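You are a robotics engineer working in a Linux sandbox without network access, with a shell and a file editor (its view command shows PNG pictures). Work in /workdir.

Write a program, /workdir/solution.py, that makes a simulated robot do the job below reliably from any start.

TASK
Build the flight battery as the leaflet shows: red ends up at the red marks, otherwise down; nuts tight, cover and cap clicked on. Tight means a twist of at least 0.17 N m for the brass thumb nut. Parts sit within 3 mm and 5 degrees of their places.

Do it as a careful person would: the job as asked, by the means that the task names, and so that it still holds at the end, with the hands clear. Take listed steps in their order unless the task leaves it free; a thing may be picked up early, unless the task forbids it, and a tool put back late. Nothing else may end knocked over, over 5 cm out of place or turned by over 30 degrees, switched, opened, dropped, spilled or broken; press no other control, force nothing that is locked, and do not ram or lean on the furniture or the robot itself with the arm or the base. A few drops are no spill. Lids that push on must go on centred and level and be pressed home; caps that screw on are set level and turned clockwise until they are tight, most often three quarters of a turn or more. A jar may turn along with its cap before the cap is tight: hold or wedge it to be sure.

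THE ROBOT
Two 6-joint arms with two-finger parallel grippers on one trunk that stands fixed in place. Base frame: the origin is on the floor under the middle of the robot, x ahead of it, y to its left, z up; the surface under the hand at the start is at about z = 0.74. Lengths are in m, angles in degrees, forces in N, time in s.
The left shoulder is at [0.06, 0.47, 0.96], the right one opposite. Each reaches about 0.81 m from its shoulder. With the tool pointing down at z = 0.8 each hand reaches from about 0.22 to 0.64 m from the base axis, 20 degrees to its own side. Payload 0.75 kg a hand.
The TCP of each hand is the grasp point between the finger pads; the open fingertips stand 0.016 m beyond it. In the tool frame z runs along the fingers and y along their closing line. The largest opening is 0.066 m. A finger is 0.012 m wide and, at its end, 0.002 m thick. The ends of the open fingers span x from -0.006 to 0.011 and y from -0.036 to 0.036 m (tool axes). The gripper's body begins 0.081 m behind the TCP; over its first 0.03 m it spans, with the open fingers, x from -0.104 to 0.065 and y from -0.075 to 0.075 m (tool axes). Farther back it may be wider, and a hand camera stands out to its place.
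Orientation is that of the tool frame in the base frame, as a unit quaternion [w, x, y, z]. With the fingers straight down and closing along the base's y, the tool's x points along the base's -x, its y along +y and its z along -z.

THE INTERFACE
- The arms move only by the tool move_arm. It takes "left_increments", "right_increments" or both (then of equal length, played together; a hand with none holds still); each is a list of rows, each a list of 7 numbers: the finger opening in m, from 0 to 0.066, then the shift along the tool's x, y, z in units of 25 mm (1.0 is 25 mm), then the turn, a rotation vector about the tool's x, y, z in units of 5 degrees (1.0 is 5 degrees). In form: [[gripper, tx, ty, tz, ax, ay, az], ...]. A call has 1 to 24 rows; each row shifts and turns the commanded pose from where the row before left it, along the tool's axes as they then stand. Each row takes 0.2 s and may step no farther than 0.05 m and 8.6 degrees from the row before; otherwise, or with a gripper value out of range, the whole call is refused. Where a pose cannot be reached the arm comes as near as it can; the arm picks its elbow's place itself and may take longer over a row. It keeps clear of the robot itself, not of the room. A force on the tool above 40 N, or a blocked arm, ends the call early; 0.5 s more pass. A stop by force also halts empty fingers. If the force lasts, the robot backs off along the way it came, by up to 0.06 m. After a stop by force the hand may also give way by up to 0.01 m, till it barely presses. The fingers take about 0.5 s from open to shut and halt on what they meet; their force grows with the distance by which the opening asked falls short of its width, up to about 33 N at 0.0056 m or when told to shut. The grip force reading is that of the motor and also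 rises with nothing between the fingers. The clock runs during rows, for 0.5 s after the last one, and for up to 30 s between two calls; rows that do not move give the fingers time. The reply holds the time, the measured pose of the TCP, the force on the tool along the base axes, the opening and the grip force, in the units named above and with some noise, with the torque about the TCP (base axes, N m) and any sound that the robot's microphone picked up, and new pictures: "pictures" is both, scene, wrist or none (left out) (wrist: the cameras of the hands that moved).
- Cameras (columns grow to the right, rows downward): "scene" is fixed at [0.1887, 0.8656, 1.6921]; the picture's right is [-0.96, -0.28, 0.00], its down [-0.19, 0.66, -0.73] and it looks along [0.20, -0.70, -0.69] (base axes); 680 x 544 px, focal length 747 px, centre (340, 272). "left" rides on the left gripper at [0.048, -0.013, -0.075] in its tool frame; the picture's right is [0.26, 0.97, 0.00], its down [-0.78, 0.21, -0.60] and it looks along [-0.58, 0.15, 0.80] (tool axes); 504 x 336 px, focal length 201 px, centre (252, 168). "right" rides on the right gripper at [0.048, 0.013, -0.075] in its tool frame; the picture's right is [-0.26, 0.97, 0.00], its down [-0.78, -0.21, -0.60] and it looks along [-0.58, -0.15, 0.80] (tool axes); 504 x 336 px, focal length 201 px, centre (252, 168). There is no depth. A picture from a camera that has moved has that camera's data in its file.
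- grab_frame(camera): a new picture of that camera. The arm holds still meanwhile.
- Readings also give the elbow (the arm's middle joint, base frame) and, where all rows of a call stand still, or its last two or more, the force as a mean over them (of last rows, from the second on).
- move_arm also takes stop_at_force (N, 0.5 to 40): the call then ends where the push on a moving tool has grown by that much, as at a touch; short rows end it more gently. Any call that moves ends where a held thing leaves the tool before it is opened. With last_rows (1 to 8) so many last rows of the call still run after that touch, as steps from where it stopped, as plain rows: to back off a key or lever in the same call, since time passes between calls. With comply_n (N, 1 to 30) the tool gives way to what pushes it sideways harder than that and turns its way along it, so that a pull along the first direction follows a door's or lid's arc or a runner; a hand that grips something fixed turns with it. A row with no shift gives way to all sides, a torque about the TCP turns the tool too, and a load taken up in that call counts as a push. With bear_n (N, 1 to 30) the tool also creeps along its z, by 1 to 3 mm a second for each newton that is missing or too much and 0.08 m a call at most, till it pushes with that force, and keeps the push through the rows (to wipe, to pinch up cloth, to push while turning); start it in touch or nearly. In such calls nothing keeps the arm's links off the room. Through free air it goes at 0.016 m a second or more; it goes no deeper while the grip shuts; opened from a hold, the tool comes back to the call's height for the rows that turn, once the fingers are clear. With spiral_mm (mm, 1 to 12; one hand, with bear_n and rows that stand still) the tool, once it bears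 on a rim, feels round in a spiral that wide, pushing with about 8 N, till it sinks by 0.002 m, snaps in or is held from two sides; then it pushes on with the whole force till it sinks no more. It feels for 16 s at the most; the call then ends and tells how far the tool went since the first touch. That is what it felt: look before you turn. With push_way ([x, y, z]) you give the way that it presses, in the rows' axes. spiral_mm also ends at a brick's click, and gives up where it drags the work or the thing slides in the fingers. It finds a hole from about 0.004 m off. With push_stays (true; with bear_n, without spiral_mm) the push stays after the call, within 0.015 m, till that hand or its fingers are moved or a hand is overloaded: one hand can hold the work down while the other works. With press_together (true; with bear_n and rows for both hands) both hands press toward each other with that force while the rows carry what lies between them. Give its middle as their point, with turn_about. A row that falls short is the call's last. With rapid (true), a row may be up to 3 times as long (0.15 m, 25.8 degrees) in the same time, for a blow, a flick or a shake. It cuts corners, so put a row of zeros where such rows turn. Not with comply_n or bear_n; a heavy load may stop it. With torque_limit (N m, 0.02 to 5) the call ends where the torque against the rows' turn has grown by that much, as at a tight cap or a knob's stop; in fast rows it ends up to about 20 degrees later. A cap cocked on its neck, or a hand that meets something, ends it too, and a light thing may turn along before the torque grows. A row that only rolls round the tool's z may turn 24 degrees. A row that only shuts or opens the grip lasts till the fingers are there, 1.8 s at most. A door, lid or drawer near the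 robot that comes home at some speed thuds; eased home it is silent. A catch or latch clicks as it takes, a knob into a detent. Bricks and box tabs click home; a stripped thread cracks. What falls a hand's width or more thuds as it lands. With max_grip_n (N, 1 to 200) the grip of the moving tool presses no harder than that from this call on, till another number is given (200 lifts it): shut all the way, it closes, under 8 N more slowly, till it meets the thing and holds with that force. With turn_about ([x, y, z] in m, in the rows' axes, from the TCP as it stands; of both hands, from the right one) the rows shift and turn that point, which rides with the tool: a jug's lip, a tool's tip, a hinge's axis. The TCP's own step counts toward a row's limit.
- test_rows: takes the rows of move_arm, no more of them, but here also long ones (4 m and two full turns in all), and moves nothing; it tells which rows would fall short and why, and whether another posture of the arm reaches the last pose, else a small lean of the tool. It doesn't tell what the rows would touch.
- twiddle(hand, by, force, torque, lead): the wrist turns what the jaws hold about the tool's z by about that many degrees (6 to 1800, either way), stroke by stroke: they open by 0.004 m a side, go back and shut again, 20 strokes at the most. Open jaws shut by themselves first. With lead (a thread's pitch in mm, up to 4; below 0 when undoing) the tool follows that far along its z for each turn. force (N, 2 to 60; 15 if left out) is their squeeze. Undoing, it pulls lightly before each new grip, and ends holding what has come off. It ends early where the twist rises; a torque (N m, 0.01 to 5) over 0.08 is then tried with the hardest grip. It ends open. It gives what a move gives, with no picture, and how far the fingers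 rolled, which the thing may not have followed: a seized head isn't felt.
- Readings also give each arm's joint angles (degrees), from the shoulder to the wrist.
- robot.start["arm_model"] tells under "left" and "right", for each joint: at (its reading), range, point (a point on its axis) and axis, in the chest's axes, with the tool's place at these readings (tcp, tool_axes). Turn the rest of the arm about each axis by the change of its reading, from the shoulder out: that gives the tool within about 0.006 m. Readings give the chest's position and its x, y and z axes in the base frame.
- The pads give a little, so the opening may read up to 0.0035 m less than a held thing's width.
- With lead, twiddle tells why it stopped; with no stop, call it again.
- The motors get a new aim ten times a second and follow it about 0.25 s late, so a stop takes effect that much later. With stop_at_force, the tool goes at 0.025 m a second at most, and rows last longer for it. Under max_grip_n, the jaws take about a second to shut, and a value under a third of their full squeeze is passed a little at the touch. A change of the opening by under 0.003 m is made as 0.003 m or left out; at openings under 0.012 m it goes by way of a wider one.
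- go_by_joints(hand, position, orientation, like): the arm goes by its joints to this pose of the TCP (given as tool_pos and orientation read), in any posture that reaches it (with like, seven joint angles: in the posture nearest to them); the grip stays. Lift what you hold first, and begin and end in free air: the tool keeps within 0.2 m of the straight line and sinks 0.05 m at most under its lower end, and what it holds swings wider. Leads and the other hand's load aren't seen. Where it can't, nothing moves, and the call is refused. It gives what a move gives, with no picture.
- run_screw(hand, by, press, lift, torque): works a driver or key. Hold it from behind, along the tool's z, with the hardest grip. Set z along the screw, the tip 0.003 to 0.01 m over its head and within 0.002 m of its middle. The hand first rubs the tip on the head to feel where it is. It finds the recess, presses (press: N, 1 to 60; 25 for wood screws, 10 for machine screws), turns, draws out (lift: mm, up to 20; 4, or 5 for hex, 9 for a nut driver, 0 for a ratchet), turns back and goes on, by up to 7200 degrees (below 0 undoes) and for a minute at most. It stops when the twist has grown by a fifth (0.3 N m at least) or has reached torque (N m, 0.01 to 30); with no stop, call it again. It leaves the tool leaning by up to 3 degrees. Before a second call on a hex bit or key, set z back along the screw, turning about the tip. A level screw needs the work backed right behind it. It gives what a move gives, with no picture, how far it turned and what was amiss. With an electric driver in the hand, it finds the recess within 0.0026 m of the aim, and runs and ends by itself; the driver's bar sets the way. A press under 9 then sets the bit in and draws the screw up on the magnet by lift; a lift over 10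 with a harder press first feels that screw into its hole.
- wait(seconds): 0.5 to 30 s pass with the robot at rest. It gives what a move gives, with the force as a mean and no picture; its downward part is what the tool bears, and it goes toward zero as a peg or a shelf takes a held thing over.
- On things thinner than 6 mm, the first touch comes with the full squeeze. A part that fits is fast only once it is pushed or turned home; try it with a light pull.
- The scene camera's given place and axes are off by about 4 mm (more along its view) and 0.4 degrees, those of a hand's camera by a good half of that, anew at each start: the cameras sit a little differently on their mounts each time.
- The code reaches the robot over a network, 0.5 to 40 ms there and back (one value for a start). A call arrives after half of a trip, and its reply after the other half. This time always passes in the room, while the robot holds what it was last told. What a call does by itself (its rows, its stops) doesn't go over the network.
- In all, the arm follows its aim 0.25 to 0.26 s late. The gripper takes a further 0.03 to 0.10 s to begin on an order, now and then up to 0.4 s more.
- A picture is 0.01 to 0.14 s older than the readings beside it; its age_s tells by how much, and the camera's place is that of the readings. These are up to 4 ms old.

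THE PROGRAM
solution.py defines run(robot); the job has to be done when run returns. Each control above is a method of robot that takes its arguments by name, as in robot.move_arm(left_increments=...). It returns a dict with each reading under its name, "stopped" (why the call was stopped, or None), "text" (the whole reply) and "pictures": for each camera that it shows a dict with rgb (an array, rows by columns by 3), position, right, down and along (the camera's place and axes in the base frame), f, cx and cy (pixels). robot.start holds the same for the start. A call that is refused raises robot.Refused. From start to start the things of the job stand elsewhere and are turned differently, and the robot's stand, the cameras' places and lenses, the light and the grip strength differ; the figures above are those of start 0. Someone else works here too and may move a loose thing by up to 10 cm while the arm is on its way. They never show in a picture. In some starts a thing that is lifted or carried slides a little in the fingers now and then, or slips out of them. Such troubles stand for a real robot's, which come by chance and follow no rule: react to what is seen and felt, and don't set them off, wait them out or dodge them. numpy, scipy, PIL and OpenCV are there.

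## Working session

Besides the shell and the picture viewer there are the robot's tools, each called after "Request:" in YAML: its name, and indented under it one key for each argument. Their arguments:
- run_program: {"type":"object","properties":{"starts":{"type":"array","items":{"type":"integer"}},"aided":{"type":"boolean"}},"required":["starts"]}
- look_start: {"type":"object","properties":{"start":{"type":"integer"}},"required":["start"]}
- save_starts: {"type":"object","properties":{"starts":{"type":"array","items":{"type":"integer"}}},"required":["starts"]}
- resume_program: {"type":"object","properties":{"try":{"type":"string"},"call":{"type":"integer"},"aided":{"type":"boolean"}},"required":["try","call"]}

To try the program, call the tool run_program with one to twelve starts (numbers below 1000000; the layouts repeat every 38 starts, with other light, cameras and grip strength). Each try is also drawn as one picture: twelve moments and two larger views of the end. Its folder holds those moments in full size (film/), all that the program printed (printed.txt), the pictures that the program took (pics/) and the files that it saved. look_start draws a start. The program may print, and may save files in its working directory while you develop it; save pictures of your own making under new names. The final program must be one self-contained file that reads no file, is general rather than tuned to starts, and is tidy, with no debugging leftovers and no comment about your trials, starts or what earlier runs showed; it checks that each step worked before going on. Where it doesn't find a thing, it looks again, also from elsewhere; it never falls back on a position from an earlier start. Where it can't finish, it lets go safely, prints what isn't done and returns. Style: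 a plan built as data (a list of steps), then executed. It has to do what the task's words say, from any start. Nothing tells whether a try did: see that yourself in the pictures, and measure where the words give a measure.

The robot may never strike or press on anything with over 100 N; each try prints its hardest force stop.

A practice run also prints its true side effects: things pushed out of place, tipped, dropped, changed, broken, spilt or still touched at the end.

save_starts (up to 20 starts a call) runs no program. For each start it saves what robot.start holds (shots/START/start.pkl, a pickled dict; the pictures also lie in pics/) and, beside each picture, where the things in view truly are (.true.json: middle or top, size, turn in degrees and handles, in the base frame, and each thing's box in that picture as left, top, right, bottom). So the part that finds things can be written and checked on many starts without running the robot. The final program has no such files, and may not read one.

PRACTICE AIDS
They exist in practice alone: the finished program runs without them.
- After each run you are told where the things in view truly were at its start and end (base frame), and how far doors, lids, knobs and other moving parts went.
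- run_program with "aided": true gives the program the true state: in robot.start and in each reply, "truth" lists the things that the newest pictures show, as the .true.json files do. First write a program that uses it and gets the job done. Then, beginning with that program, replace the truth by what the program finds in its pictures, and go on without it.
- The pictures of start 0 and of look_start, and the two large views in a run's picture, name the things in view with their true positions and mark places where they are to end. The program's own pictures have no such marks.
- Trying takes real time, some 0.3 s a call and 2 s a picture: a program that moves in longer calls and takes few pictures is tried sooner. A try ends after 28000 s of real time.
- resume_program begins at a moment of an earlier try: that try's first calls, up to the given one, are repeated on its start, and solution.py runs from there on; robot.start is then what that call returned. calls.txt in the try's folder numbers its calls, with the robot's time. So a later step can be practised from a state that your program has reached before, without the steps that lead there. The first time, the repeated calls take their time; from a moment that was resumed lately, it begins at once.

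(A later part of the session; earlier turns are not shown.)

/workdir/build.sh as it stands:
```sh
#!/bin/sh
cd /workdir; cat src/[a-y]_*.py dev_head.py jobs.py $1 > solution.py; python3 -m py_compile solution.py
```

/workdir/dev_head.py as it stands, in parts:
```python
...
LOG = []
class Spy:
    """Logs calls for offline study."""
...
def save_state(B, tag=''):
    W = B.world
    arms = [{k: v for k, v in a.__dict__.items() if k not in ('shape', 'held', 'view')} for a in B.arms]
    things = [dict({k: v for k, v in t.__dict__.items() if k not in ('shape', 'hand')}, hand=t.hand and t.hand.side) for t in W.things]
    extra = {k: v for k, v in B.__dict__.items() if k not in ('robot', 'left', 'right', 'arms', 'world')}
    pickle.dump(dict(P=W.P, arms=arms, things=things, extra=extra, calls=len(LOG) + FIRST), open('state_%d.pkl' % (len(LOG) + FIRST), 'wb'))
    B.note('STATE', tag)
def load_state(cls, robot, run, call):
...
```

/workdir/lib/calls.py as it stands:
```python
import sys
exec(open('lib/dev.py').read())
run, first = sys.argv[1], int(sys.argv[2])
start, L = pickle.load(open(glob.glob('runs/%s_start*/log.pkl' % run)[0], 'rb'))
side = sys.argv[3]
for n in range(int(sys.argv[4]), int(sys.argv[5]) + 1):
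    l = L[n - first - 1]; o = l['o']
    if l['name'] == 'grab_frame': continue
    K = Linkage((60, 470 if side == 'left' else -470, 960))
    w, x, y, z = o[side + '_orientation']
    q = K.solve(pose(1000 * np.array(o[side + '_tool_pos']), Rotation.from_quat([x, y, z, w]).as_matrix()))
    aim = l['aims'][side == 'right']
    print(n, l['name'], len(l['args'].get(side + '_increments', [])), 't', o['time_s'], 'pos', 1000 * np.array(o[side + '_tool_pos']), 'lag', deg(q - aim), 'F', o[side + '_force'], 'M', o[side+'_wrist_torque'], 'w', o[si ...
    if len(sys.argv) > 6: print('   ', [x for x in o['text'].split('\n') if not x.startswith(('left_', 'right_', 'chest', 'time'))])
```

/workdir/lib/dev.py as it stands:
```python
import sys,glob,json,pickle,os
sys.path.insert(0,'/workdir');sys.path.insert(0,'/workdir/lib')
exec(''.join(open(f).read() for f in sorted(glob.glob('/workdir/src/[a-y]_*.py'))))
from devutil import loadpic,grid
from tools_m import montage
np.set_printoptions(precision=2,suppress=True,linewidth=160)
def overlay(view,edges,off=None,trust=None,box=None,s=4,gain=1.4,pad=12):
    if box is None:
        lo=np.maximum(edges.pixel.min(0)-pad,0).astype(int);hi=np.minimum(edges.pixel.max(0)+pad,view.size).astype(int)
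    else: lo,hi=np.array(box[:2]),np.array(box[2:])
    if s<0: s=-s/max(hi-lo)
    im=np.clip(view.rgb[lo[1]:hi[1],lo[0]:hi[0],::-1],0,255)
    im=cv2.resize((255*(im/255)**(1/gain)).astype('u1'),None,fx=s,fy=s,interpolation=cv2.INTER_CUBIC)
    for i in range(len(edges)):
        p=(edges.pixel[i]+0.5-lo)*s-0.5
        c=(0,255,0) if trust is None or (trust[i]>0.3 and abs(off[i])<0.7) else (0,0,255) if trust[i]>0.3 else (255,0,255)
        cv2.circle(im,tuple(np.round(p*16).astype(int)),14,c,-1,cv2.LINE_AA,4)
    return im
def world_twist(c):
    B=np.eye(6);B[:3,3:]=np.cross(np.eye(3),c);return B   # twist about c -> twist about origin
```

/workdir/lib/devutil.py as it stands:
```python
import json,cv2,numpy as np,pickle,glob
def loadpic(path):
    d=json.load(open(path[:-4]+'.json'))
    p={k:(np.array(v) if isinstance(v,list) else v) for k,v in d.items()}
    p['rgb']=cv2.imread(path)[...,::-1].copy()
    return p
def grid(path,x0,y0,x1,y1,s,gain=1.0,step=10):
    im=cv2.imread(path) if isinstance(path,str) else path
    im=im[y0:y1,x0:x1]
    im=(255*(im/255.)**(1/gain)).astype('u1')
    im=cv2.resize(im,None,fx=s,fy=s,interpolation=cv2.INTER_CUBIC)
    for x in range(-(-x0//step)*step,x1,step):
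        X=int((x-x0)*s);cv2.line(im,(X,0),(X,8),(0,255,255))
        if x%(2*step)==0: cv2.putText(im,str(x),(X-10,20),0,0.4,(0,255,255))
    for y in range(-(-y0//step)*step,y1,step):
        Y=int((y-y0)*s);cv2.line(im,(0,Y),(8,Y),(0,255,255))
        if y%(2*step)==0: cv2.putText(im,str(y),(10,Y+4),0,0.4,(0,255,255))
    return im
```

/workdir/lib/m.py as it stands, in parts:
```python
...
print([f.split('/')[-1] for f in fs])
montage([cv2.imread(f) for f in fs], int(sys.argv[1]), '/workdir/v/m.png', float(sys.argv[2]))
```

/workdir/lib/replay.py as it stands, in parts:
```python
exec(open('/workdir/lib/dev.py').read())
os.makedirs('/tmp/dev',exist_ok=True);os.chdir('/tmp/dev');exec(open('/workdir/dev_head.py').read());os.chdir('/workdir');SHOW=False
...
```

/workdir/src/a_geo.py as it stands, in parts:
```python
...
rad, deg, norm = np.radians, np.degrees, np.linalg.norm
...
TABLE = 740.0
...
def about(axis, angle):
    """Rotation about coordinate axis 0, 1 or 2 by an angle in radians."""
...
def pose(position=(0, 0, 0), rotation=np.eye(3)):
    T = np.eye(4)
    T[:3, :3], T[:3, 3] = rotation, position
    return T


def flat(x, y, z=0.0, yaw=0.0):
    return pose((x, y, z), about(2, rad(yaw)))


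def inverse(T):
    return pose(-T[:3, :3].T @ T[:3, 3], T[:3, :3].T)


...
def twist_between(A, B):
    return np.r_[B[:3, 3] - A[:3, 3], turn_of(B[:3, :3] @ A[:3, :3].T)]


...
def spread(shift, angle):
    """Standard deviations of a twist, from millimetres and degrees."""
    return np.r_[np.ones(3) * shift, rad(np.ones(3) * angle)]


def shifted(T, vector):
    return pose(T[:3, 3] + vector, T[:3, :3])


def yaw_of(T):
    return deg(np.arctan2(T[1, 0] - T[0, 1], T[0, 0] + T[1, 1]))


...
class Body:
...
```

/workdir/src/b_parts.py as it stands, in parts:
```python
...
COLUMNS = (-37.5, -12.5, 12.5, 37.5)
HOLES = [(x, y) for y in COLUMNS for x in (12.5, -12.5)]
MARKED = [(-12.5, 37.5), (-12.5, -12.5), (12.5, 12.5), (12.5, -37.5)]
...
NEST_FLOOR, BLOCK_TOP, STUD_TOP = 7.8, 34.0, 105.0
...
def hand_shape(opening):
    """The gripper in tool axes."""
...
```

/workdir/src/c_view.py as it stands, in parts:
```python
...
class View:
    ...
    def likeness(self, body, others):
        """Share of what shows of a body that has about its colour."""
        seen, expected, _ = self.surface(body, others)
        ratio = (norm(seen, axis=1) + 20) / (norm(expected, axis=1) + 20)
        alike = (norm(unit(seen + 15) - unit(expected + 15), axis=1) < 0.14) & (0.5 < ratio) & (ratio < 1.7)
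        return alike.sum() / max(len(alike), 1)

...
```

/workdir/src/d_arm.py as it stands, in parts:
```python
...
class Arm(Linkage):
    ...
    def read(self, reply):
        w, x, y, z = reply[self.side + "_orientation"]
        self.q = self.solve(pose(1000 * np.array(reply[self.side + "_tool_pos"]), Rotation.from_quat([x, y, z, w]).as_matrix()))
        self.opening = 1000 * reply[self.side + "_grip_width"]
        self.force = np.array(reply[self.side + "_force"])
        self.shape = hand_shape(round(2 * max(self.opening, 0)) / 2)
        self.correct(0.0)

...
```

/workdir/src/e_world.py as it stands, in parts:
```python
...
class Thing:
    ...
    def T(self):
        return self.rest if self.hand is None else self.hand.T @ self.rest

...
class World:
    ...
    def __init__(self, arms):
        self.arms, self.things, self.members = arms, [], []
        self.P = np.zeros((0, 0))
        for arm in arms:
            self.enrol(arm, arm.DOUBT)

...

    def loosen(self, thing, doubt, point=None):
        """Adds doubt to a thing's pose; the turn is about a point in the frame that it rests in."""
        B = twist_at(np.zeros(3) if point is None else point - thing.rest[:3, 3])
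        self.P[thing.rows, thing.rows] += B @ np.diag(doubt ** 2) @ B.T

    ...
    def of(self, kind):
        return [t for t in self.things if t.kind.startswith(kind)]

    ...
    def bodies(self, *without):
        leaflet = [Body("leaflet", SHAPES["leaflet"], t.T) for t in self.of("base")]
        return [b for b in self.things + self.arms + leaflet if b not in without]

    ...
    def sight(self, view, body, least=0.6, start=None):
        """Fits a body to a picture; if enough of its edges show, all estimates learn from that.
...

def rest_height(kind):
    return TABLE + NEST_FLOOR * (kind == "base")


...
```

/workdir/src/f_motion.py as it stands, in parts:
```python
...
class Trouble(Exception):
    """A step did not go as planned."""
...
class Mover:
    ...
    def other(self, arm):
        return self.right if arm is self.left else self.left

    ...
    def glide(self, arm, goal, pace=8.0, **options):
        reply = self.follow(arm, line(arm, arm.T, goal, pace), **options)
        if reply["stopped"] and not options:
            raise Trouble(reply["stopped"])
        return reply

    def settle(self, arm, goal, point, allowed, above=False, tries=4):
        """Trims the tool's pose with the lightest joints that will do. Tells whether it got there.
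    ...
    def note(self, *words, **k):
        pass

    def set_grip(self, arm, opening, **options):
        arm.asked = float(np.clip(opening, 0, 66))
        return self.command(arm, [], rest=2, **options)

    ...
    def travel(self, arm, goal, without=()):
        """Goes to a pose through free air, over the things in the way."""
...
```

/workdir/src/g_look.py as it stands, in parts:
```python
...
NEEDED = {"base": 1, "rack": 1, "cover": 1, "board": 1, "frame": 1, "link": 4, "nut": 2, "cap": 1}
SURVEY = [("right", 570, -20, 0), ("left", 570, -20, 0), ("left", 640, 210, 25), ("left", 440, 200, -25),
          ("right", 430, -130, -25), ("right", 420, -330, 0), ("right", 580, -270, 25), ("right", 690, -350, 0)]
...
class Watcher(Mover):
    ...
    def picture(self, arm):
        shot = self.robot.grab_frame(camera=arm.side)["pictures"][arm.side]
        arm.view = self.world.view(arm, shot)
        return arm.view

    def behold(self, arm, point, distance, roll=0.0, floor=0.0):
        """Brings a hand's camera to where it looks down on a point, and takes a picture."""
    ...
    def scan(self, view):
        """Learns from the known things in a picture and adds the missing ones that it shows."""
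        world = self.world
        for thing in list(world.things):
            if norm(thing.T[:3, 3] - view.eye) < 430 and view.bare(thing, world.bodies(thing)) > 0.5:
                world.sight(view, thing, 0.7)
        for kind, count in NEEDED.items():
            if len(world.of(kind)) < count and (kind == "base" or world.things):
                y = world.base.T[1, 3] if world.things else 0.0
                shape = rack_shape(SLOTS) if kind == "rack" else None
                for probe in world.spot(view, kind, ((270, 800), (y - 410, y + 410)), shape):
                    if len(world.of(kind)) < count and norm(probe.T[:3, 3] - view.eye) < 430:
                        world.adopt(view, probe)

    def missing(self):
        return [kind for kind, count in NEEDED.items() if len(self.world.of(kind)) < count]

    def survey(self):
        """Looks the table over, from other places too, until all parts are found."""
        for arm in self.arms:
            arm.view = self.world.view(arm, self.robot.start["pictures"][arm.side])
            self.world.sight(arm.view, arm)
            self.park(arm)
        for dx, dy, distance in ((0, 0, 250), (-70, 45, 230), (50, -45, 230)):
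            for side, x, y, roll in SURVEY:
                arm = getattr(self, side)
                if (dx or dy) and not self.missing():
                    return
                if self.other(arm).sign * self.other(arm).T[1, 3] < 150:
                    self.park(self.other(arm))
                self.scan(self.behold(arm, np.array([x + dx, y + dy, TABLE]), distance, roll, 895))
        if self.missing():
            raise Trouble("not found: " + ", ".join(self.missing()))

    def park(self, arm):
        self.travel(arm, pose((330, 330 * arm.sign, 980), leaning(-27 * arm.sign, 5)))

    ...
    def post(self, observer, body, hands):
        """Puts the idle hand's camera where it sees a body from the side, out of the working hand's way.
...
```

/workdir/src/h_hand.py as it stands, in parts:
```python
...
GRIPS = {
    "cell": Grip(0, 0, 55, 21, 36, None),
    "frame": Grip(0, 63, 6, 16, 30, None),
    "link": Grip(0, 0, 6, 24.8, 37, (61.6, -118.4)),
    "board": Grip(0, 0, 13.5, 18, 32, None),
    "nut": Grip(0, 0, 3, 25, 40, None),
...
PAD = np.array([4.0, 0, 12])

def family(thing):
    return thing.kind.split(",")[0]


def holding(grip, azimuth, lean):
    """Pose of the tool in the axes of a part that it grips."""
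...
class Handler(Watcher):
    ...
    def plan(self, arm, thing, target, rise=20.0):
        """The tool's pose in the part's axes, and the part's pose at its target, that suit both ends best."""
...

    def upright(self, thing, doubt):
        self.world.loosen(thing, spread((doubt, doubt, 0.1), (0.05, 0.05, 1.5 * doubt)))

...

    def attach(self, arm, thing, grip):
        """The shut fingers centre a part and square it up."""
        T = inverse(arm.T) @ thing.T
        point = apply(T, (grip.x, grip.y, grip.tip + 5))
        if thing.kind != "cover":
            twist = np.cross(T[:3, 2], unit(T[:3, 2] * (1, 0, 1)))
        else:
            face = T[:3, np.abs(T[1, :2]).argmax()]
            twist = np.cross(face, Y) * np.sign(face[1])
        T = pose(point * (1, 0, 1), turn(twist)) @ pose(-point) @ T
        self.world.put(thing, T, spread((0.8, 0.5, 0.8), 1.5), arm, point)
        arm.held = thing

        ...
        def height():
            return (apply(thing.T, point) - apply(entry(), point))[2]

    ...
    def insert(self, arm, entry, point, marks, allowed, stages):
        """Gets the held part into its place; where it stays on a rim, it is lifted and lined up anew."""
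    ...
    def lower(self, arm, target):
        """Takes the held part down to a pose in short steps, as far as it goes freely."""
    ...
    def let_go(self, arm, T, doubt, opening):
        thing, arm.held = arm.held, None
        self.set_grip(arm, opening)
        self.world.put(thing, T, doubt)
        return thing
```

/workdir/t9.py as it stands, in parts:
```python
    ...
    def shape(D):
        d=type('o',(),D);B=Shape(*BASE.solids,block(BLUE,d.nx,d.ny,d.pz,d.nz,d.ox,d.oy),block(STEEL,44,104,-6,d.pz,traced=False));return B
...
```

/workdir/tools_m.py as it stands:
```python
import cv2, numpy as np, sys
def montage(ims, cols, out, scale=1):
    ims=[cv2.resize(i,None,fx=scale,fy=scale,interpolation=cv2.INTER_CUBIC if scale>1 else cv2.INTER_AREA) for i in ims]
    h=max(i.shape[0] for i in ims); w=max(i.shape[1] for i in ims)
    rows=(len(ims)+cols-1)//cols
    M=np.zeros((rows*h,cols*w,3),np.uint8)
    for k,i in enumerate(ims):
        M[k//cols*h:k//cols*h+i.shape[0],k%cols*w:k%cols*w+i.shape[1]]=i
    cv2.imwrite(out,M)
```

```bash
cd /workdir && python3 - <<'E'
s=open('src/e_world.py').read()
s=s.replace("        self.arms, self.things, self.members = arms, [], []\n","        self.arms, self.things, self.members, self.last_seen = arms, [], [], {}\n")
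s=s.replace('''    def loosen(self, thing''','''    def forget(self, thing):
        """Drops a thing that is no longer where it was; its last place tells where to look for it."""
        self.last_seen[family(thing)] = np.r_[thing.T[:2, 3], TABLE]
        self.things.remove(thing)
        if thing.hand:
            thing.hand.held = None

    def loosen(self, thing''')
s=s.replace('''def rest_height(kind):''','''def family(thing):
    return thing.kind.split(",")[0]


def rest_height(kind):''')
open('src/e_world.py','w').write(s)

s=open('src/g_look.py').read()
s=s.replace('''            if norm(thing.T[:3, 3] - view.eye) < 430 and view.bare(thing, world.bodies(thing)) > 0.5:
                world.sight(view, thing, 0.7)
''','''            others = world.bodies(thing)
            bare = view.bare(thing, others) if norm(thing.T[:3, 3] - view.eye) < 430 else 0
            if bare > 0.5 and world.sight(view, thing, 0.7) is False:
                if bare > 0.85 and thing.kind in LOOSE and not thing.placed and view.likeness(thing, others) < 0.4:
                    self.note("forget", thing.kind, thing.T[:3, 3])
                    world.forget(thing)
''')
s=s.replace('''SURVEY = [''','''LOOSE = ("cover", "board", "frame", "link", "nut", "cap")
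SURVEY = [''')
s=s.replace('''    def park(self, arm):''','''    def seek(self, kind):
        """Looks for a part that has gone missing: around its last place, then all over the table."""
        near = self.world.last_seen[kind]
        arm = self.left if near[1] > 0 else self.right
        self.make_way(arm)
        for dx, dy, roll in ((0, 0, 0), (70, 0, 25), (-70, 0, -25), (0, 80, 0), (0, -80, 0)):
            with contextlib.suppress(Trouble):
                self.scan(self.behold(arm, near + (dx, dy, 0), 220, roll, 850))
            if kind not in self.missing():
                return
        self.survey()

    def make_way(self, arm):
        if self.other(arm).sign * self.other(arm).T[1, 3] < 150:
            self.park(self.other(arm))

    def park(self, arm):''')
s=s.replace('''                if self.other(arm).sign * self.other(arm).T[1, 3] < 150:
                    self.park(self.other(arm))
                self.scan(self.behold(arm, np.array([x + dx''','''                self.make_way(arm)
                self.scan(self.behold(arm, np.array([x + dx''')
s=s.replace('''        for arm in self.arms:
            arm.view = self.world.view(arm, self.robot.start["pictures"][arm.side])
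            self.world.sight(arm.view, arm)
            self.park(arm)
        for dx''','''        for dx''')
s=s.replace('''    def survey(self):''','''    def begin(self):
        for arm in self.arms:
            arm.view = self.world.view(arm, self.robot.start["pictures"][arm.side])
            self.world.sight(arm.view, arm)
        for arm in self.arms:
            self.park(arm)

    def survey(self):''')
open('src/g_look.py','w').write(s)

s=open('src/h_hand.py').read()
s=s.replace('''def family(thing):
    return thing.kind.split(",")[0]


''','')
a=s.index('    def upright('); b=s.index('    def attach(')
s=s[:a]+'''    def confirm(self, arm, thing):
        """Makes sure by a new picture that a part still lies where it was seen."""
        if self.world.sight(self.picture(arm), thing, 0.55) is False:
            self.note("gone", thing.kind, arm.view.share, arm.view.surprise)
            self.world.forget(thing)
            raise Trouble(f"the {thing.kind} is not where it was")

    def take(self, arm, thing, hold):
        """Grips a part where the pictures show it, and lifts it."""
        grip, world = GRIPS[family(thing)], self.world
        top = thing.shape.points[:, 2].max() - grip.tip
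        self.set_grip(arm, grip.opening)
        self.travel(arm, shifted(thing.T @ hold, (top + 22) * Z))
        world.loosen(thing, spread((2, 2, 0.1), (0.05, 0.05, 3)))
        self.confirm(arm, thing)
        self.note("seen", arm.view.share, thing.T[:3, 3])
        self.glide(arm, shifted(thing.T @ hold, (top + 8) * Z))
        self.confirm(arm, thing)
        self.settle(arm, shifted(thing.T @ hold, top / 2 * Z), PAD, spread((1.5, 1.5, 1), (3, 3, 3)), above=True)
        self.glide(arm, thing.T @ hold, 4)
        self.settle(arm, thing.T @ hold, PAD, spread((1.3, 1.3, 1.8), (3, 3, 3)))
        self.note("at grip", world.sight(self.picture(arm), thing), arm.view.share, twist_between(thing.T @ hold, arm.T))
        self.set_grip(arm, 0)
        self.note("shut", arm.opening, twist_between(thing.T @ hold, arm.T))
        if not -4.5 < arm.opening - grip.width < 1.5:
            self.set_grip(arm, grip.opening)
            world.forget(thing)
            raise Trouble(f"the fingers missed the {thing.kind}")
        self.attach(arm, thing, grip)
        self.glide(arm, shifted(arm.T, 25 * Z), 6)

'''+s[b:]
open('src/h_hand.py','w').write(s)
E
cat > src/i_jobs.py <<'E'


# ------------------------------------------------------------------ the job

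# How a part is fitted: by which hand, on what, and the heights in that thing's axes at which it enters its
# guides, is let go, and sits. It is led in by its point, with that end tipped down by tilt degrees, lined up as
# closely as allowed, and felt in by stages (depth, swing).
Fit = collections.namedtuple("Fit", "side on entry release seat point tilt allowed stages")
FITS = {
    "cell": Fit("left", "base", BLOCK_TOP, 25, 3.6, 0 * Y, 0, spread(0.9, (2, 2, 10)), [(2.5, 0)]),
    "frame": Fit("left", "base", STUD_TOP, 74, 73.2, 63 * Y, 1.6, spread(0.8, (0.6, 1.5, 0.6)), [(2, 0), (11, 1)]),
    "link": Fit("right", "frame", 7.5, 4.5, 2.9, 0 * Y, 0, spread(1.0, (2, 2, 1.5)), [(3, 0)]),
    "board": Fit("right", "base", STUD_TOP, 91, 90.2, 63 * Y, 1.6, spread(0.8, (0.6, 1.5, 0.6)), [(2, 0), (9, 1)]),
    "nut": Fit("right", "base", STUD_TOP, 100, 91.7, 0 * Y, 0, spread(0.8, (1, 1, 10)), [(1.5, 0)]),
}


class Builder(Handler):
    """The steps of the leaflet."""

    def choose(self, arm, kind, target):
        """The loose part of a kind that is best taken to a pose, with the grip and its final pose."""
        if kind in self.missing():
            self.seek(kind)
        loose = sorted((t for t in self.world.of(kind) if not t.placed), key=lambda t: norm(t.T[:3, 3] - arm.shoulder))
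        options = [(*self.plan(arm, t, target), t) for t in loose[:1 if kind.startswith("cell") else 4]]
        score, hold, final, thing = max(options, key=lambda option: option[0])
        self.note("choose", kind, score)
        if score <= 0:
            raise Trouble(f"no grip suits the {kind}")
        return thing, hold, final

    def observe(self, arm, thing, hold, poses):
        """Posts the other hand where it sees a part enter its place and stays clear of the work."""
        hand = hand_shape(GRIPS[family(thing)].opening)
        busy = [Body("hand", hand, shifted(T @ hold, z * Z)) for T in poses for z in (15, -25, 60, 105)]
        busy += [Body(thing.kind, thing.shape, shifted(T, z * Z)) for T in poses for z in (0, 40)]
        self.post(self.other(arm), Body(thing.kind, thing.shape, shifted(poses[0], 12 * Z)), busy + [arm])

    def bring(self, kind, x, y):
        """Takes a part and leads it into its guides. Gives the hand and the part's pose by height."""
        world, fit = self.world, FITS[kind.split(",")[0]]
        arm, support = getattr(self, fit.side), world.of(fit.on)[0]
        thing, hold, final = self.choose(arm, kind, support.T @ flat(x, y, fit.release))
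        yaw = yaw_of(inverse(support.T) @ final)
        tipped = pose(fit.point, about(0, -rad(fit.tilt))) @ pose(-fit.point)

        def place(height):
            return support.T @ flat(x, y, height, yaw)

        if self.observed != family(thing):
            spots = [(0, 0)] + HOLES[:2] + HOLES[-2:] if family(thing) == "cell" else [(x, y)]
            self.observe(arm, thing, hold, [support.T @ flat(*spot, fit.entry, yaw) for spot in spots])
            self.observed = family(thing)
        self.take(arm, thing, hold)
        self.mark("lifted")
        self.insert(arm, lambda: place(fit.entry) @ tipped, fit.point, [support], fit.allowed, fit.stages)
        self.mark("entered")
        return arm, place

    def leave(self, arm, seat):
        """Lets the held part go, draws back, and makes sure that it sits in its place."""
        world, thing = self.world, arm.held
        self.let_go(arm, seat, spread((0.5, 0.5, 1.5), 1), GRIPS[family(thing)].width + 9)
        thing.placed = True
        self.glide(arm, shifted(arm.T, 32 * Z), 6)
        world.loosen(world.base, spread((0.3, 0.3, 0.02), (0.02, 0.02, 0.15)))
        for eye in self.arms:
            view = self.picture(eye)
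            world.sight(view, world.base)
            self.note("seated", thing.kind, world.sight(view, thing), view.share, twist_between(seat, thing.T)[:3], deg(twist_between(seat, thing.T)[3:]))

    def fit(self, kind, x, y):
        arm, place = self.bring(kind, x, y)
        fit = FITS[family(arm.held)]
        self.lower(arm, place(fit.release))
        self.leave(arm, place(fit.seat))

    def mark(self, tag):
        pass
    observed = None


Step = collections.namedtuple("Step", "name skill kind x y")
PLAN = [
    *[Step(f"cell {k + 1}", Builder.fit, "cell, red up" if hole in MARKED else "cell, red down", *hole)
      for k, hole in enumerate(HOLES)],
    Step("link frame", Builder.fit, "frame", 0, 0),
    *[Step(f"copper link {k + 1}", Builder.fit, "link", 0, y) for k, y in enumerate(COLUMNS[::-1])],
    Step("balance board", Builder.fit, "board", 0, 0),
]
E
cat > jobs.py <<'E'

Builder.mark = save_state
def do(B, steps):
    for step in steps:
        for attempt in range(3):
            try:
                step.skill(B, *step[2:]); save_state(B, step.name); break
            except Trouble as e:
                B.note('TROUBLE', step.name, e); print('trouble', step.name, e)
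                if any(a.held for a in B.arms) or attempt == 2: raise

def main(robot, resume, work):
    global BENCH
    robot = Spy(robot); start = robot.start
    BENCH = B = load_state(Builder, robot, *resume) if resume else Builder(robot)
    t = time.process_time()
    try: work(B)
    except Trouble as e: print('TROUBLE', e)
    finally: pickle.dump((start, LOG), open('log.pkl', 'wb')); save_state(B, 'end')
    print(len(LOG), time.process_time() - t)
E
cat > ex.py <<'E'
def work(B):
    do(B, PLAN[10:])
def run(robot): main(robot, ('023', 314), work)
E
./build.sh ex.py
```

```text
(no output)
```

Request:
resume_program:
  try: "023_start0"
  call: 314

```text
start 0: the program ran to its end; ended at 592 s after 113 calls; force stops 0; side effects: none; picture: runs/024_start0/film.png
truly, at the start (base frame, m): round cell middle [0.47, 0.285, 0.781], turned 112.0 degrees; round cell middle [0.517, 0.304, 0.781], turned 112.0 degrees; round cell middle [0.489, 0.239, 0.781], turned 112.0 degrees; round cell middle [0.536, 0.257, 0.781], turned 112.0 degrees; round cell middle [0.508, 0.192, 0.781], turned 112.0 degrees; round cell middle [0.554, 0.211, 0.781], turned 112.0 degrees; round cell middle [0.527, 0.146, 0.781], turned 112.0 degrees; round cell middle [0.573, 0.165, 0.781], turned 112.0 degrees; link frame middle [0.654, 0.259, 0.748], turned -97.0 degrees; copper link middle [0.441, -0.114, 0.746], turned -103.0 degrees; copper link middle [0.456, -0.213, 0.746], turned -78.0 degrees; copper link middle [0.357, -0.18, 0.746], turned -128.0 degrees; copper link middle [0.404, -0.354, 0.746], turned -99.0 degrees; balance board middle [0.557, -0.256, 0.756], turned -85.0 degrees; brass thumb nut middle [0.487, -0.383, 0.747], turned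 -71.0 degrees; brass thumb nut middle [0.612, -0.416, 0.747], turned -109.0 degrees
truly, at the end (base frame, m): round cell middle [0.563, 0.007, 0.786], turned -162.0 degrees; round cell middle [0.588, 0.007, 0.786], turned 149.0 degrees; link frame middle [0.575, -0.031, 0.829], turned -90.0 degrees; copper link middle [0.575, 0.007, 0.835], turned -73.0 degrees; copper link middle [0.574, -0.044, 0.83], turned -91.0 degrees; copper link middle [0.575, -0.018, 0.83], turned -91.0 degrees; balance board middle [0.576, -0.03, 0.857], turned -90.0 degrees; brass thumb nut middle [0.487, -0.383, 0.747], turned -71.0 degrees; brass thumb nut middle [0.612, -0.416, 0.747], turned -109.0 degrees; battery cover middle [0.659, -0.237, 0.78], turned -89.0 degrees; battery base middle [0.575, -0.031, 0.799], turned -90.0 degrees; battery leaflet middle [0.815, -0.031, 0.873], turned -90.0 degrees; cell holder middle [0.522, 0.225, 0.751], turned -68.0 degrees
trouble copper link 2 the link is not where it was
113 6.485054892
```

```bash
cd /workdir && grep -v settle runs/024_start0/notes.txt | cut -c1-220
```

```text
314 choose link 0.51
314 post [537.34  67.35 938.44] [485.53 138.39 957.79] 0.80
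318 gone link 0.01 0.46
318 TROUBLE copper link 2 the link is not where it was
326 choose link 0.52
329 seen 0.96 [ 379.16 -404.7   739.93]
336 at grip True 0.95 [ 0.95 -0.95  0.79 -0.   -0.    0.  ]
337 shut 23.60 [ 0.94 -0.85  0.78 -0.   -0.   -0.  ]
338 STATE lifted
342 watch right frame True 0.84 1.24; 342 watch right link True 0.75 0.70; 342 watch left frame True 0.76 0.56; 342 watch left link None None 0.56; 342 
345 watch right frame True 0.80 0.66; 345 watch right link True 0.92 1.95; 345 watch left frame True 0.96 0.06; 345 watch left link None None 0.06; 345 
346 feel [-0.65  0.28 -0.32] [ 0.26 -0.17 -0.3 ]
347 feel [-0.25 -0.27 -4.55] [-0.2  -0.18 -0.15]
347 STATE entered
350 seated link None None [0. 0. 0.] [0. 0. 0.]
351 seated link True 0.95 [-0.23  0.09 -1.03] [-0.02 -0.3  -0.64]
351 STATE copper link 2
351 choose link 0.51
355 seen 0.99 [ 361.81 -179.24  739.84]
361 at grip True 0.94 [ 0.74  0.03  0.3   0.    0.   -0.01]
362 shut 23.60 [ 0.61  0.75  0.14 -0.    0.01 -0.01]
363 STATE lifted
367 watch right frame True 0.88 4.33; 367 watch right link True 0.74 0.51; 367 watch left frame True 0.82 0.09; 367 watch left link None None 0.09; 367 
370 watch right frame True 0.79 2.97; 370 watch right link True 0.92 0.92; 370 watch left frame True 0.80 0.00; 370 watch left link None None 0.00; 370 
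371 feel [-0.75 -0.02 -4.46] [-0.09  0.11 -0.52]
371 STATE entered
374 seated link None None [0. 0. 0.] [0. 0. 0.]
375 seated link True 0.97 [-0.21  0.06 -1.26] [ 0.14 -0.5  -0.61]
375 STATE copper link 3
375 choose link 0.59
378 seen 0.95 [ 444.62 -112.57  739.93]
384 at grip True 0.93 [ 1.02 -0.37  1.06  0.01 -0.   -0.01]
385 shut 23.60 [ 1.    0.47  1.05  0.   -0.   -0.01]
386 STATE lifted
390 watch right frame True 0.76 0.24; 390 watch right link True 0.85 0.38; 390 watch left frame True 0.62 0.27; 390 watch left link None None 0.27; 390 
393 watch right frame True 0.72 1.10; 393 watch right link True 0.86 0.21; 393 watch left frame True 0.64 0.18; 393 watch left link None None 0.18; 393 
395 feel [-0.58 -0.52 -4.71] [0.11 0.04 0.09]
395 STATE entered
398 seated link None None [0. 0. 0.] [0. 0. 0.]
399 seated link True 0.98 [-0.14 -0.14 -1.22] [ 0.18 -0.65  0.13]
399 STATE copper link 4
399 choose board 1.10
399 post [560.88  53.73 953.48] [539.8  141.07 958.22] 0.80
405 seen 0.91 [ 560.55 -253.61  740.19]
411 at grip True 0.78 [ 0.26 -0.39  0.26 -0.   -0.01  0.  ]
412 shut 17.70 [ 1.36 -0.09  0.39 -0.   -0.01 -0.  ]
413 STATE lifted
416 watch right base True 0.95 0.42; 416 watch right board True 0.80 0.51; 416 watch left base None None 0.00; 416 watch left board True 0.81 1.68; 416 
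419 watch right base True 0.74 0.87; 419 watch right board True 0.80 0.06; 419 watch left base None None 0.00; 419 watch left board True 0.85 1.06; 419 
420 feel [-1.43 -0.44 -4.26] [-0.38  0.06 -0.12]
421 feel [-1.61 -0.51 -9.7 ] [-0.57  0.23 -0.12]
421 STATE entered
422 lower [0.14 0.8  3.26] [ 0.49 -0.23  0.03]
423 lower [0.29 0.77 3.36] [ 0.2  -0.36 -0.05]
426 seated board True 0.82 [0.17 0.06 2.69] [ 1.93  0.55 -0.14]
427 seated board True 0.87 [0.15 0.56 3.2 ] [ 2.18  0.8  -0.07]
427 STATE balance board
427 STATE end
```

```bash
cd /workdir && cat > lib/pics.py <<'E'
import sys
exec(open('/workdir/lib/dev.py').read())
run, first, cols, scale = sys.argv[1], int(sys.argv[2]), int(sys.argv[3]), float(sys.argv[4])
start, L = pickle.load(open(glob.glob('/workdir/runs/%s*/log.pkl' % (run if '_' in run else run + '_start'))[0], 'rb'))
ims = []
for n in sys.argv[5:]:
    n, *box = n.split(':')
    o = L[int(n) - first - 1]['o']
    for k, p in o['pictures'].items():
        im = np.array(p['rgb'])[..., ::-1]
        im = (255 * (im / 255) ** .75).astype('u1')
        if k != 'scene': im = im[::-1, ::-1]
        if box: x0, y0, x1, y1 = map(int, box[0].split(',')); im = im[y0:y1, x0:x1]
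        im = cv2.resize(im, None, fx=scale, fy=scale, interpolation=cv2.INTER_CUBIC)
        cv2.putText(im, n + k, (4, 14), 0, .5, (0, 255, 255)); ims.append(im)
montage(ims, cols, '/workdir/v/m.png')
E
python3 lib/pics.py 024 314 3 0.9 341 342 350 351 374 375 398 399 427
```

```text
(no output)
```

View /workdir/v/m.png

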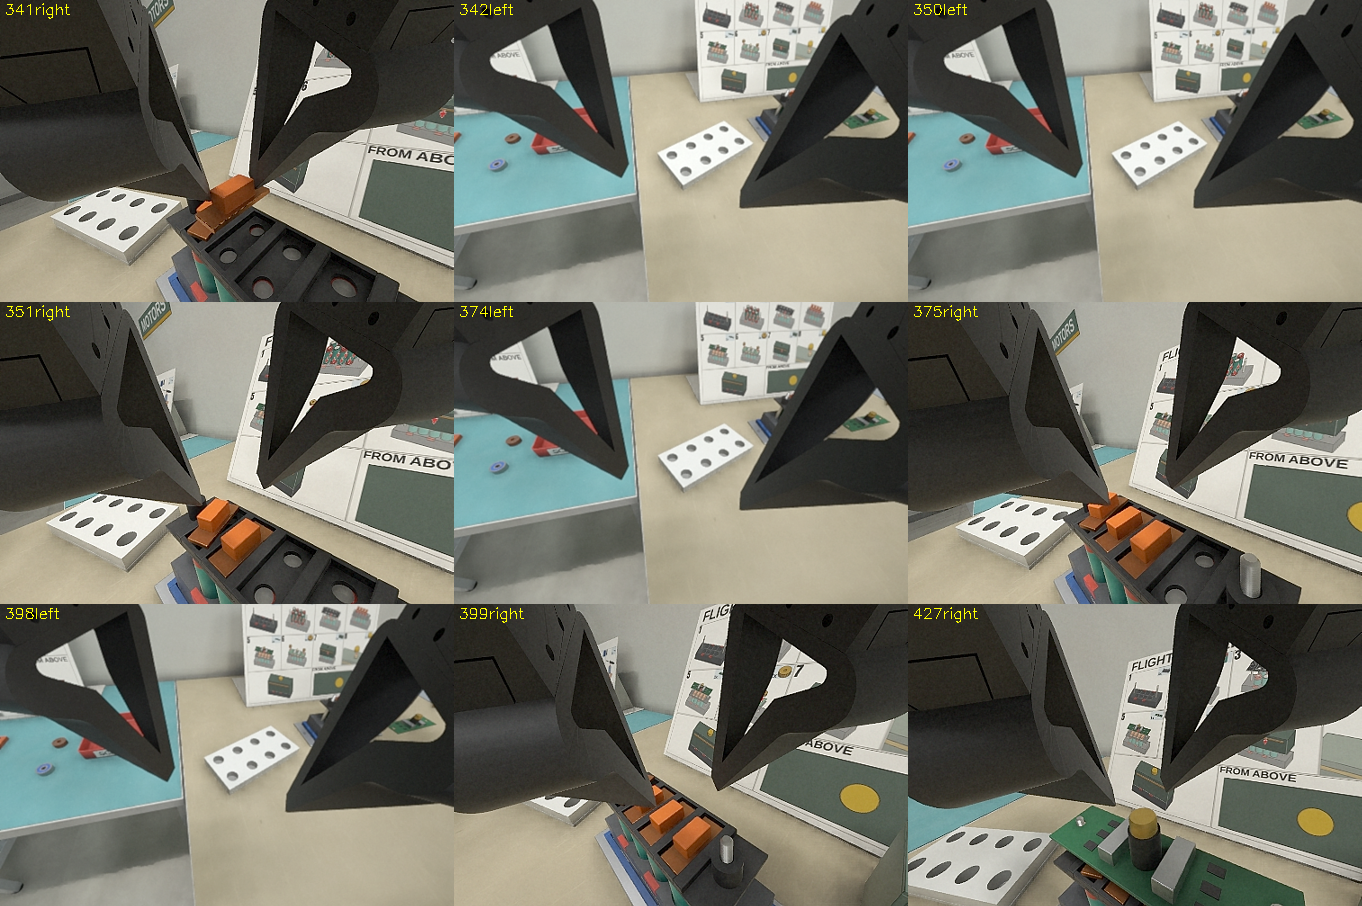

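```bash
cd /workdir && python3 lib/pics.py 024 314 3 3 341:170,170,320,290 344:170,170,320,290 351:170,170,320,290 366:170,170,320,290 369:170,170,320,290 375:170,170,320,290; python3 lib/calls.py 024 314 right 338 349; grep -E '^3(3[89]|4)' runs/024_start0/notes.txt | grep settle
```

```text
338 move_arm 6 t 472.8 pos [ 379.5 -406.5  792.6] lag [ 0.17  1.25  0.21  0.52 -0.48 -0.82] F [4.5, 1.1, -6.8] M [-0.17, -0.13, -0.04] w 0.0236 None 
339 move_arm 21 t 477.7 pos [ 535.2 -275.6  922.3] lag [-24.58 -32.36  50.43  14.98  -0.71 -37.55] F [-10.0, -2.6, -1.0] M [0.06, -0.06, 0.02] w 0.0236 None 
340 move_arm 20 t 482.2 pos [572.9 -23.1 873.9] lag [-0.17  0.81  0.56 -0.39  0.69  0.82] F [-14.5, -11.3, 0.7] M [-0.14, 0.13, -0.05] w 0.0236 None 
343 move_arm 4 t 483.8 pos [574.8 -22.7 857.8] lag [-0.18  0.58  1.02 -0.6  -0.35  0.36] F [-3.0, -3.4, 1.7] M [0.1, -0.02, 0.0] w 0.0236 None 
346 move_arm 6 t 485.8 pos [573.4 -22.6 850.3] lag [-0.17  0.44  0.51 -0.43  0.13  0.34] F [-13.9, -12.1, 3.2] M [0.09, -0.03, 0.07] w 0.0236 None 
347 move_arm 16 t 489.5 pos [573.8 -23.  846.1] lag [-0.14  1.    0.07 -0.61  0.39  0.33] F [-3.7, -2.7, 0.8] M [0.01, -0.15, -0.07] w 0.0236 None 
348 move_arm 2 t 490.7 pos [573.3 -23.  845.8] lag [-0.14  0.98  0.17 -0.51  0.42  0.45] F [-7.1, -5.1, 1.0] M [0.0, 0.09, 0.06] w 0.0335 None 
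349 move_arm 7 t 492.6 pos [572.2 -23.6 876.8] lag [-0.1   2.05  1.9   0.15 -0.66 -0.32] F [1.4, 1.4, -4.9] M [0.11, -0.1, 0.05] w 0.0335 None 
345 settle 0 -7.31 345 [ 0.01  0.51  0.   -0.24  0.45  0.45]
```

View /workdir/v/m.png

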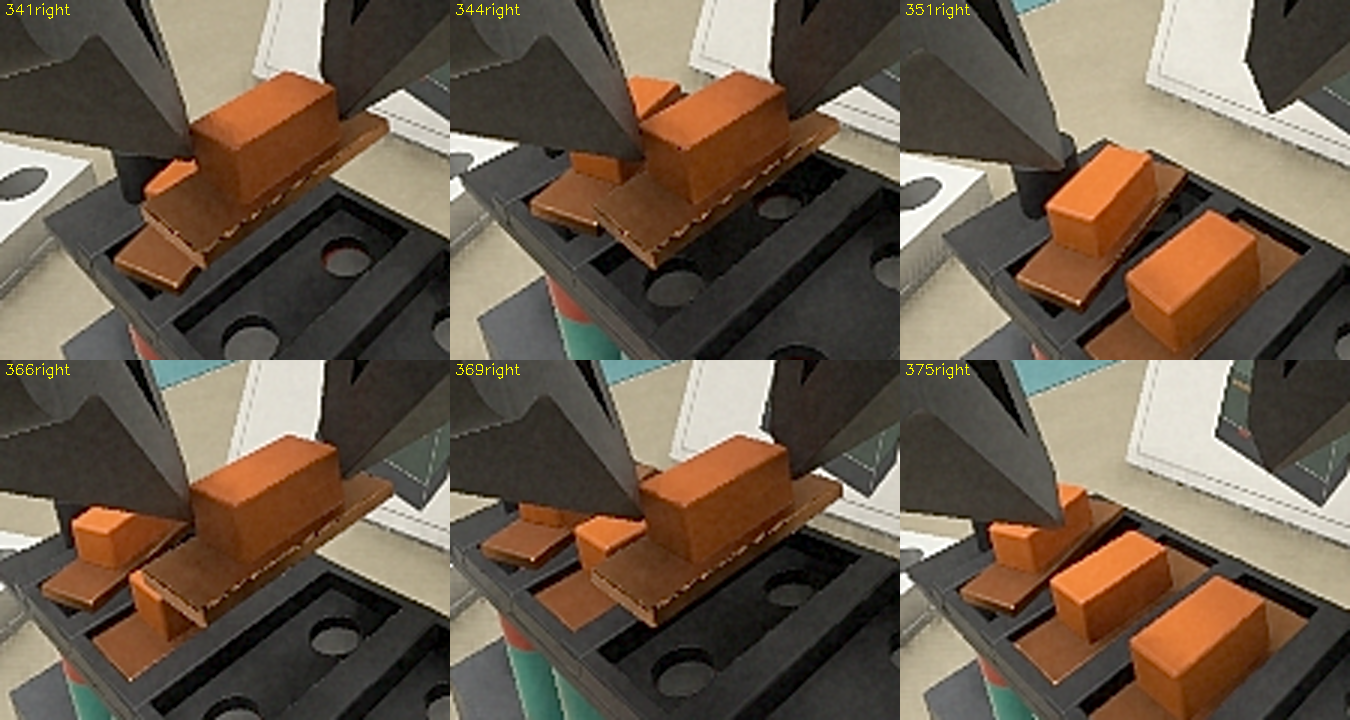

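```bash
cd /workdir && python3 lib/calls.py 024 314 left 315 326 | cut -c1-150; python3 lib/calls.py 024 314 right 315 326 | cut -c1-150; echo 'def run(robot): print(robot.start["time_s"])' > solution.py
```

```text
315 move_arm 0 t 433.9 pos [530.3  60.4 933.9] lag [-0.23  1.58  0.82 -0.06 -0.15  0.18] F [3.7, -3.4, -0.7] M [0.03, 0.05, 0.01] w 0.0657 None 
316 move_arm 0 t 438.4 pos [530.3  60.5 934.3] lag [-0.23  1.5   0.92 -0.15 -0.27  0.29] F [4.0, -2.6, -1.1] M [0.03, 0.03, -0.01] w 0.0657 None 
317 move_arm 0 t 442.7 pos [530.3  60.4 935. ] lag [-0.25  1.45  0.89 -0.04 -0.25  0.07] F [2.9, -1.9, -1.1] M [0.02, 0.06, -0.01] w 0.0657 None 
319 move_arm 19 t 447.0 pos [330.7 330.9 979.4] lag [-0.63  0.66  0.7   0.15 -0.38 -0.05] F [7.3, -3.7, 1.5] M [-0.01, 0.11, -0.06] w 0.0657 None 
320 move_arm 0 t 448.2 pos [330.4 331.2 979.3] lag [-0.6   0.59  0.79  0.15 -0.4  -0.03] F [5.9, -4.4, 1.2] M [-0.01, 0.17, -0.06] w 0.0657 None 
321 move_arm 0 t 452.5 pos [330.1 331.6 979.1] lag [-0.54  0.59  0.83  0.11 -0.32  0.05] F [5.2, -3.7, 1.1] M [-0.01, 0.1, -0.03] w 0.0657 None 
323 move_arm 0 t 455.1 pos [330.  331.9 979.1] lag [-0.5   0.54  0.87  0.11 -0.32  0.09] F [4.7, -3.3, 0.5] M [-0.02, 0.09, -0.03] w 0.0657 None 
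325 move_arm 0 t 458.3 pos [329.9 332.1 979. ] lag [-0.48  0.51  0.92  0.11 -0.34  0.  ] F [5.3, -1.9, -0.4] M [0.0, 0.09, -0.05] w 0.0657 None 
315 move_arm 2 t 433.9 pos [570.6   1.  871.5] lag [ 0.06  2.37  1.11 -0.13 -0.05 -0.05] F [4.8, 2.5, -4.6] M [0.02, -0.03, 0.09] w 0.0366 None 
316 move_arm 19 t 438.4 pos [ 539.4 -213.3  884.7] lag [ 14.04  10.16 -41.47 -40.41  10.89  53.23] F [10.8, 3.3, -2.9] M [0.01, 0.12, 0.05] w 0.0366 N
317 move_arm 19 t 442.7 pos [ 409.8 -353.4  797. ] lag [-0.14  0.28  0.06  0.12 -0.12 -0.25] F [1.9, 0.2, 3.5] M [0.14, 0.05, 0.05] w 0.0366 None 
319 move_arm 0 t 447.0 pos [ 409.3 -353.6  796.2] lag [-0.12  0.37  0.13  0.24 -0.2  -0.25] F [1.2, 0.0, 3.8] M [0.08, 0.08, 0.0] w 0.0366 None 
320 move_arm 2 t 448.2 pos [ 409.3 -353.6  796.2] lag [-0.14  0.38  0.19  0.61 -0.17 -0.64] F [0.8, 0.8, 4.2] M [-0.02, 0.05, -0.06] w 0.0657 None 
321 move_arm 19 t 452.5 pos [ 394.6 -343.9  879.5] lag [-0.13  1.28  0.91  0.16 -0.09  0.11] F [0.0, -1.0, -5.0] M [0.12, -0.08, 0.08] w 0.0657 None 
323 move_arm 9 t 455.1 pos [ 470.5 -343.5  877.5] lag [ 0.2   0.47  1.04 -0.12 -0.21 -0.24] F [-7.9, -2.4, 0.2] M [0.01, -0.13, 0.13] w 0.0657 None 
325 move_arm 13 t 458.3 pos [ 322.  -349.6  879.2] lag [-0.22  1.23  0.03  0.01  0.21  0.61] F [7.0, 2.1, -2.0] M [-0.12, 0.07, -0.08] w 0.0657 None 
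```

Request:
resume_program:
  try: "024_start0"
  call: 326

```text
start 0: the program ran to its end; ended at 458 s after 0 calls; force stops 0; side effects: none; picture: runs/025_start0/film.png
truly, at the start (base frame, m): round cell middle [0.47, 0.285, 0.781], turned 112.0 degrees; round cell middle [0.517, 0.304, 0.781], turned 112.0 degrees; round cell middle [0.489, 0.239, 0.781], turned 112.0 degrees; round cell middle [0.536, 0.257, 0.781], turned 112.0 degrees; round cell middle [0.508, 0.192, 0.781], turned 112.0 degrees; round cell middle [0.554, 0.211, 0.781], turned 112.0 degrees; round cell middle [0.527, 0.146, 0.781], turned 112.0 degrees; round cell middle [0.573, 0.165, 0.781], turned 112.0 degrees; link frame middle [0.654, 0.259, 0.748], turned -97.0 degrees; copper link middle [0.441, -0.114, 0.746], turned -103.0 degrees; copper link middle [0.456, -0.213, 0.746], turned -78.0 degrees; copper link middle [0.357, -0.18, 0.746], turned -128.0 degrees; copper link middle [0.404, -0.354, 0.746], turned -99.0 degrees; balance board middle [0.557, -0.256, 0.756], turned -85.0 degrees; brass thumb nut middle [0.487, -0.383, 0.747], turned -71.0 degrees; brass thumb nut middle [0.612, -0.416, 0.747], turned -109.0 degrees
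truly, at the end (base frame, m): round cell middle [0.588, -0.068, 0.786], turned 146.0 degrees; round cell middle [0.563, -0.042, 0.786], turned -174.0 degrees; round cell middle [0.564, -0.068, 0.786], turned 147.0 degrees; round cell middle [0.563, -0.018, 0.786], turned 162.0 degrees; round cell middle [0.563, 0.007, 0.786], turned -162.0 degrees; link frame middle [0.576, -0.03, 0.829], turned -90.0 degrees; copper link middle [0.441, -0.114, 0.746], turned -103.0 degrees; copper link middle [0.575, 0.008, 0.835], turned -73.0 degrees; copper link middle [0.357, -0.18, 0.746], turned -128.0 degrees; copper link middle [0.374, -0.407, 0.746], turned -87.0 degrees; balance board middle [0.557, -0.256, 0.756], turned -85.0 degrees; brass thumb nut middle [0.487, -0.383, 0.747], turned -71.0 degrees; brass thumb nut middle [0.612, -0.416, 0.747], turned -109.0 degrees; battery cover middle [0.659, -0.237, 0.78], turned -89.0 degrees; thumb nut middle [0.47, -0.478, 0.749], turned -90.0 degrees; thumb nut middle [0.47, -0.535, 0.749], turned -90.0 degrees
458.3
```

Request:
resume_program:
  try: "024_start0"
  call: 318

```text
start 0: the program ran to its end; ended at 443 s after 0 calls; force stops 0; side effects: none; picture: runs/026_start0/film.png
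truly, at the start (base frame, m): round cell middle [0.47, 0.285, 0.781], turned 112.0 degrees; round cell middle [0.517, 0.304, 0.781], turned 112.0 degrees; round cell middle [0.489, 0.239, 0.781], turned 112.0 degrees; round cell middle [0.536, 0.257, 0.781], turned 112.0 degrees; round cell middle [0.508, 0.192, 0.781], turned 112.0 degrees; round cell middle [0.554, 0.211, 0.781], turned 112.0 degrees; round cell middle [0.527, 0.146, 0.781], turned 112.0 degrees; round cell middle [0.573, 0.165, 0.781], turned 112.0 degrees; link frame middle [0.654, 0.259, 0.748], turned -97.0 degrees; copper link middle [0.441, -0.114, 0.746], turned -103.0 degrees; copper link middle [0.456, -0.213, 0.746], turned -78.0 degrees; copper link middle [0.357, -0.18, 0.746], turned -128.0 degrees; copper link middle [0.404, -0.354, 0.746], turned -99.0 degrees; balance board middle [0.557, -0.256, 0.756], turned -85.0 degrees; brass thumb nut middle [0.487, -0.383, 0.747], turned -71.0 degrees; brass thumb nut middle [0.612, -0.416, 0.747], turned -109.0 degrees
truly, at the end (base frame, m): round cell middle [0.588, -0.068, 0.786], turned 146.0 degrees; round cell middle [0.563, -0.042, 0.786], turned -174.0 degrees; round cell middle [0.564, -0.068, 0.786], turned 147.0 degrees; round cell middle [0.563, -0.018, 0.786], turned 162.0 degrees; round cell middle [0.563, 0.007, 0.786], turned -162.0 degrees; link frame middle [0.576, -0.03, 0.829], turned -90.0 degrees; copper link middle [0.575, 0.008, 0.835], turned -73.0 degrees; copper link middle [0.357, -0.18, 0.746], turned -128.0 degrees; copper link middle [0.374, -0.407, 0.746], turned -87.0 degrees; balance board middle [0.557, -0.256, 0.756], turned -85.0 degrees; brass thumb nut middle [0.487, -0.383, 0.747], turned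 -71.0 degrees; brass thumb nut middle [0.612, -0.416, 0.747], turned -109.0 degrees; battery cover middle [0.659, -0.237, 0.78], turned -89.0 degrees; thumb nut middle [0.47, -0.478, 0.749], turned -90.0 degrees; thumb nut middle [0.528, -0.478, 0.749], turned -90.0 degrees; thumb nut middle [0.47, -0.535, 0.749], turned -90.0 degrees
442.7
```

Request:
resume_program:
  try: "024_start0"
  call: 319

```text
start 0: the program ran to its end; ended at 447 s after 0 calls; force stops 0; side effects: none; picture: runs/027_start0/film.png
truly, at the start (base frame, m): round cell middle [0.47, 0.285, 0.781], turned 112.0 degrees; round cell middle [0.517, 0.304, 0.781], turned 112.0 degrees; round cell middle [0.489, 0.239, 0.781], turned 112.0 degrees; round cell middle [0.536, 0.257, 0.781], turned 112.0 degrees; round cell middle [0.508, 0.192, 0.781], turned 112.0 degrees; round cell middle [0.554, 0.211, 0.781], turned 112.0 degrees; round cell middle [0.527, 0.146, 0.781], turned 112.0 degrees; round cell middle [0.573, 0.165, 0.781], turned 112.0 degrees; link frame middle [0.654, 0.259, 0.748], turned -97.0 degrees; copper link middle [0.441, -0.114, 0.746], turned -103.0 degrees; copper link middle [0.456, -0.213, 0.746], turned -78.0 degrees; copper link middle [0.357, -0.18, 0.746], turned -128.0 degrees; copper link middle [0.404, -0.354, 0.746], turned -99.0 degrees; balance board middle [0.557, -0.256, 0.756], turned -85.0 degrees; brass thumb nut middle [0.487, -0.383, 0.747], turned -71.0 degrees; brass thumb nut middle [0.612, -0.416, 0.747], turned -109.0 degrees
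truly, at the end (base frame, m): round cell middle [0.588, -0.068, 0.786], turned 146.0 degrees; round cell middle [0.563, -0.042, 0.786], turned -174.0 degrees; round cell middle [0.564, -0.068, 0.786], turned 147.0 degrees; round cell middle [0.563, -0.018, 0.786], turned 162.0 degrees; round cell middle [0.563, 0.007, 0.786], turned -162.0 degrees; link frame middle [0.576, -0.03, 0.829], turned -90.0 degrees; copper link middle [0.575, 0.008, 0.835], turned -73.0 degrees; copper link middle [0.357, -0.18, 0.746], turned -128.0 degrees; copper link middle [0.374, -0.407, 0.746], turned -87.0 degrees; balance board middle [0.557, -0.256, 0.756], turned -85.0 degrees; brass thumb nut middle [0.487, -0.383, 0.747], turned -71.0 degrees; brass thumb nut middle [0.612, -0.416, 0.747], turned -109.0 degrees; battery cover middle [0.659, -0.237, 0.78], turned -89.0 degrees; thumb nut middle [0.47, -0.478, 0.749], turned -90.0 degrees; thumb nut middle [0.528, -0.478, 0.749], turned -90.0 degrees; thumb nut middle [0.47, -0.535, 0.749], turned -90.0 degrees
447.0
```

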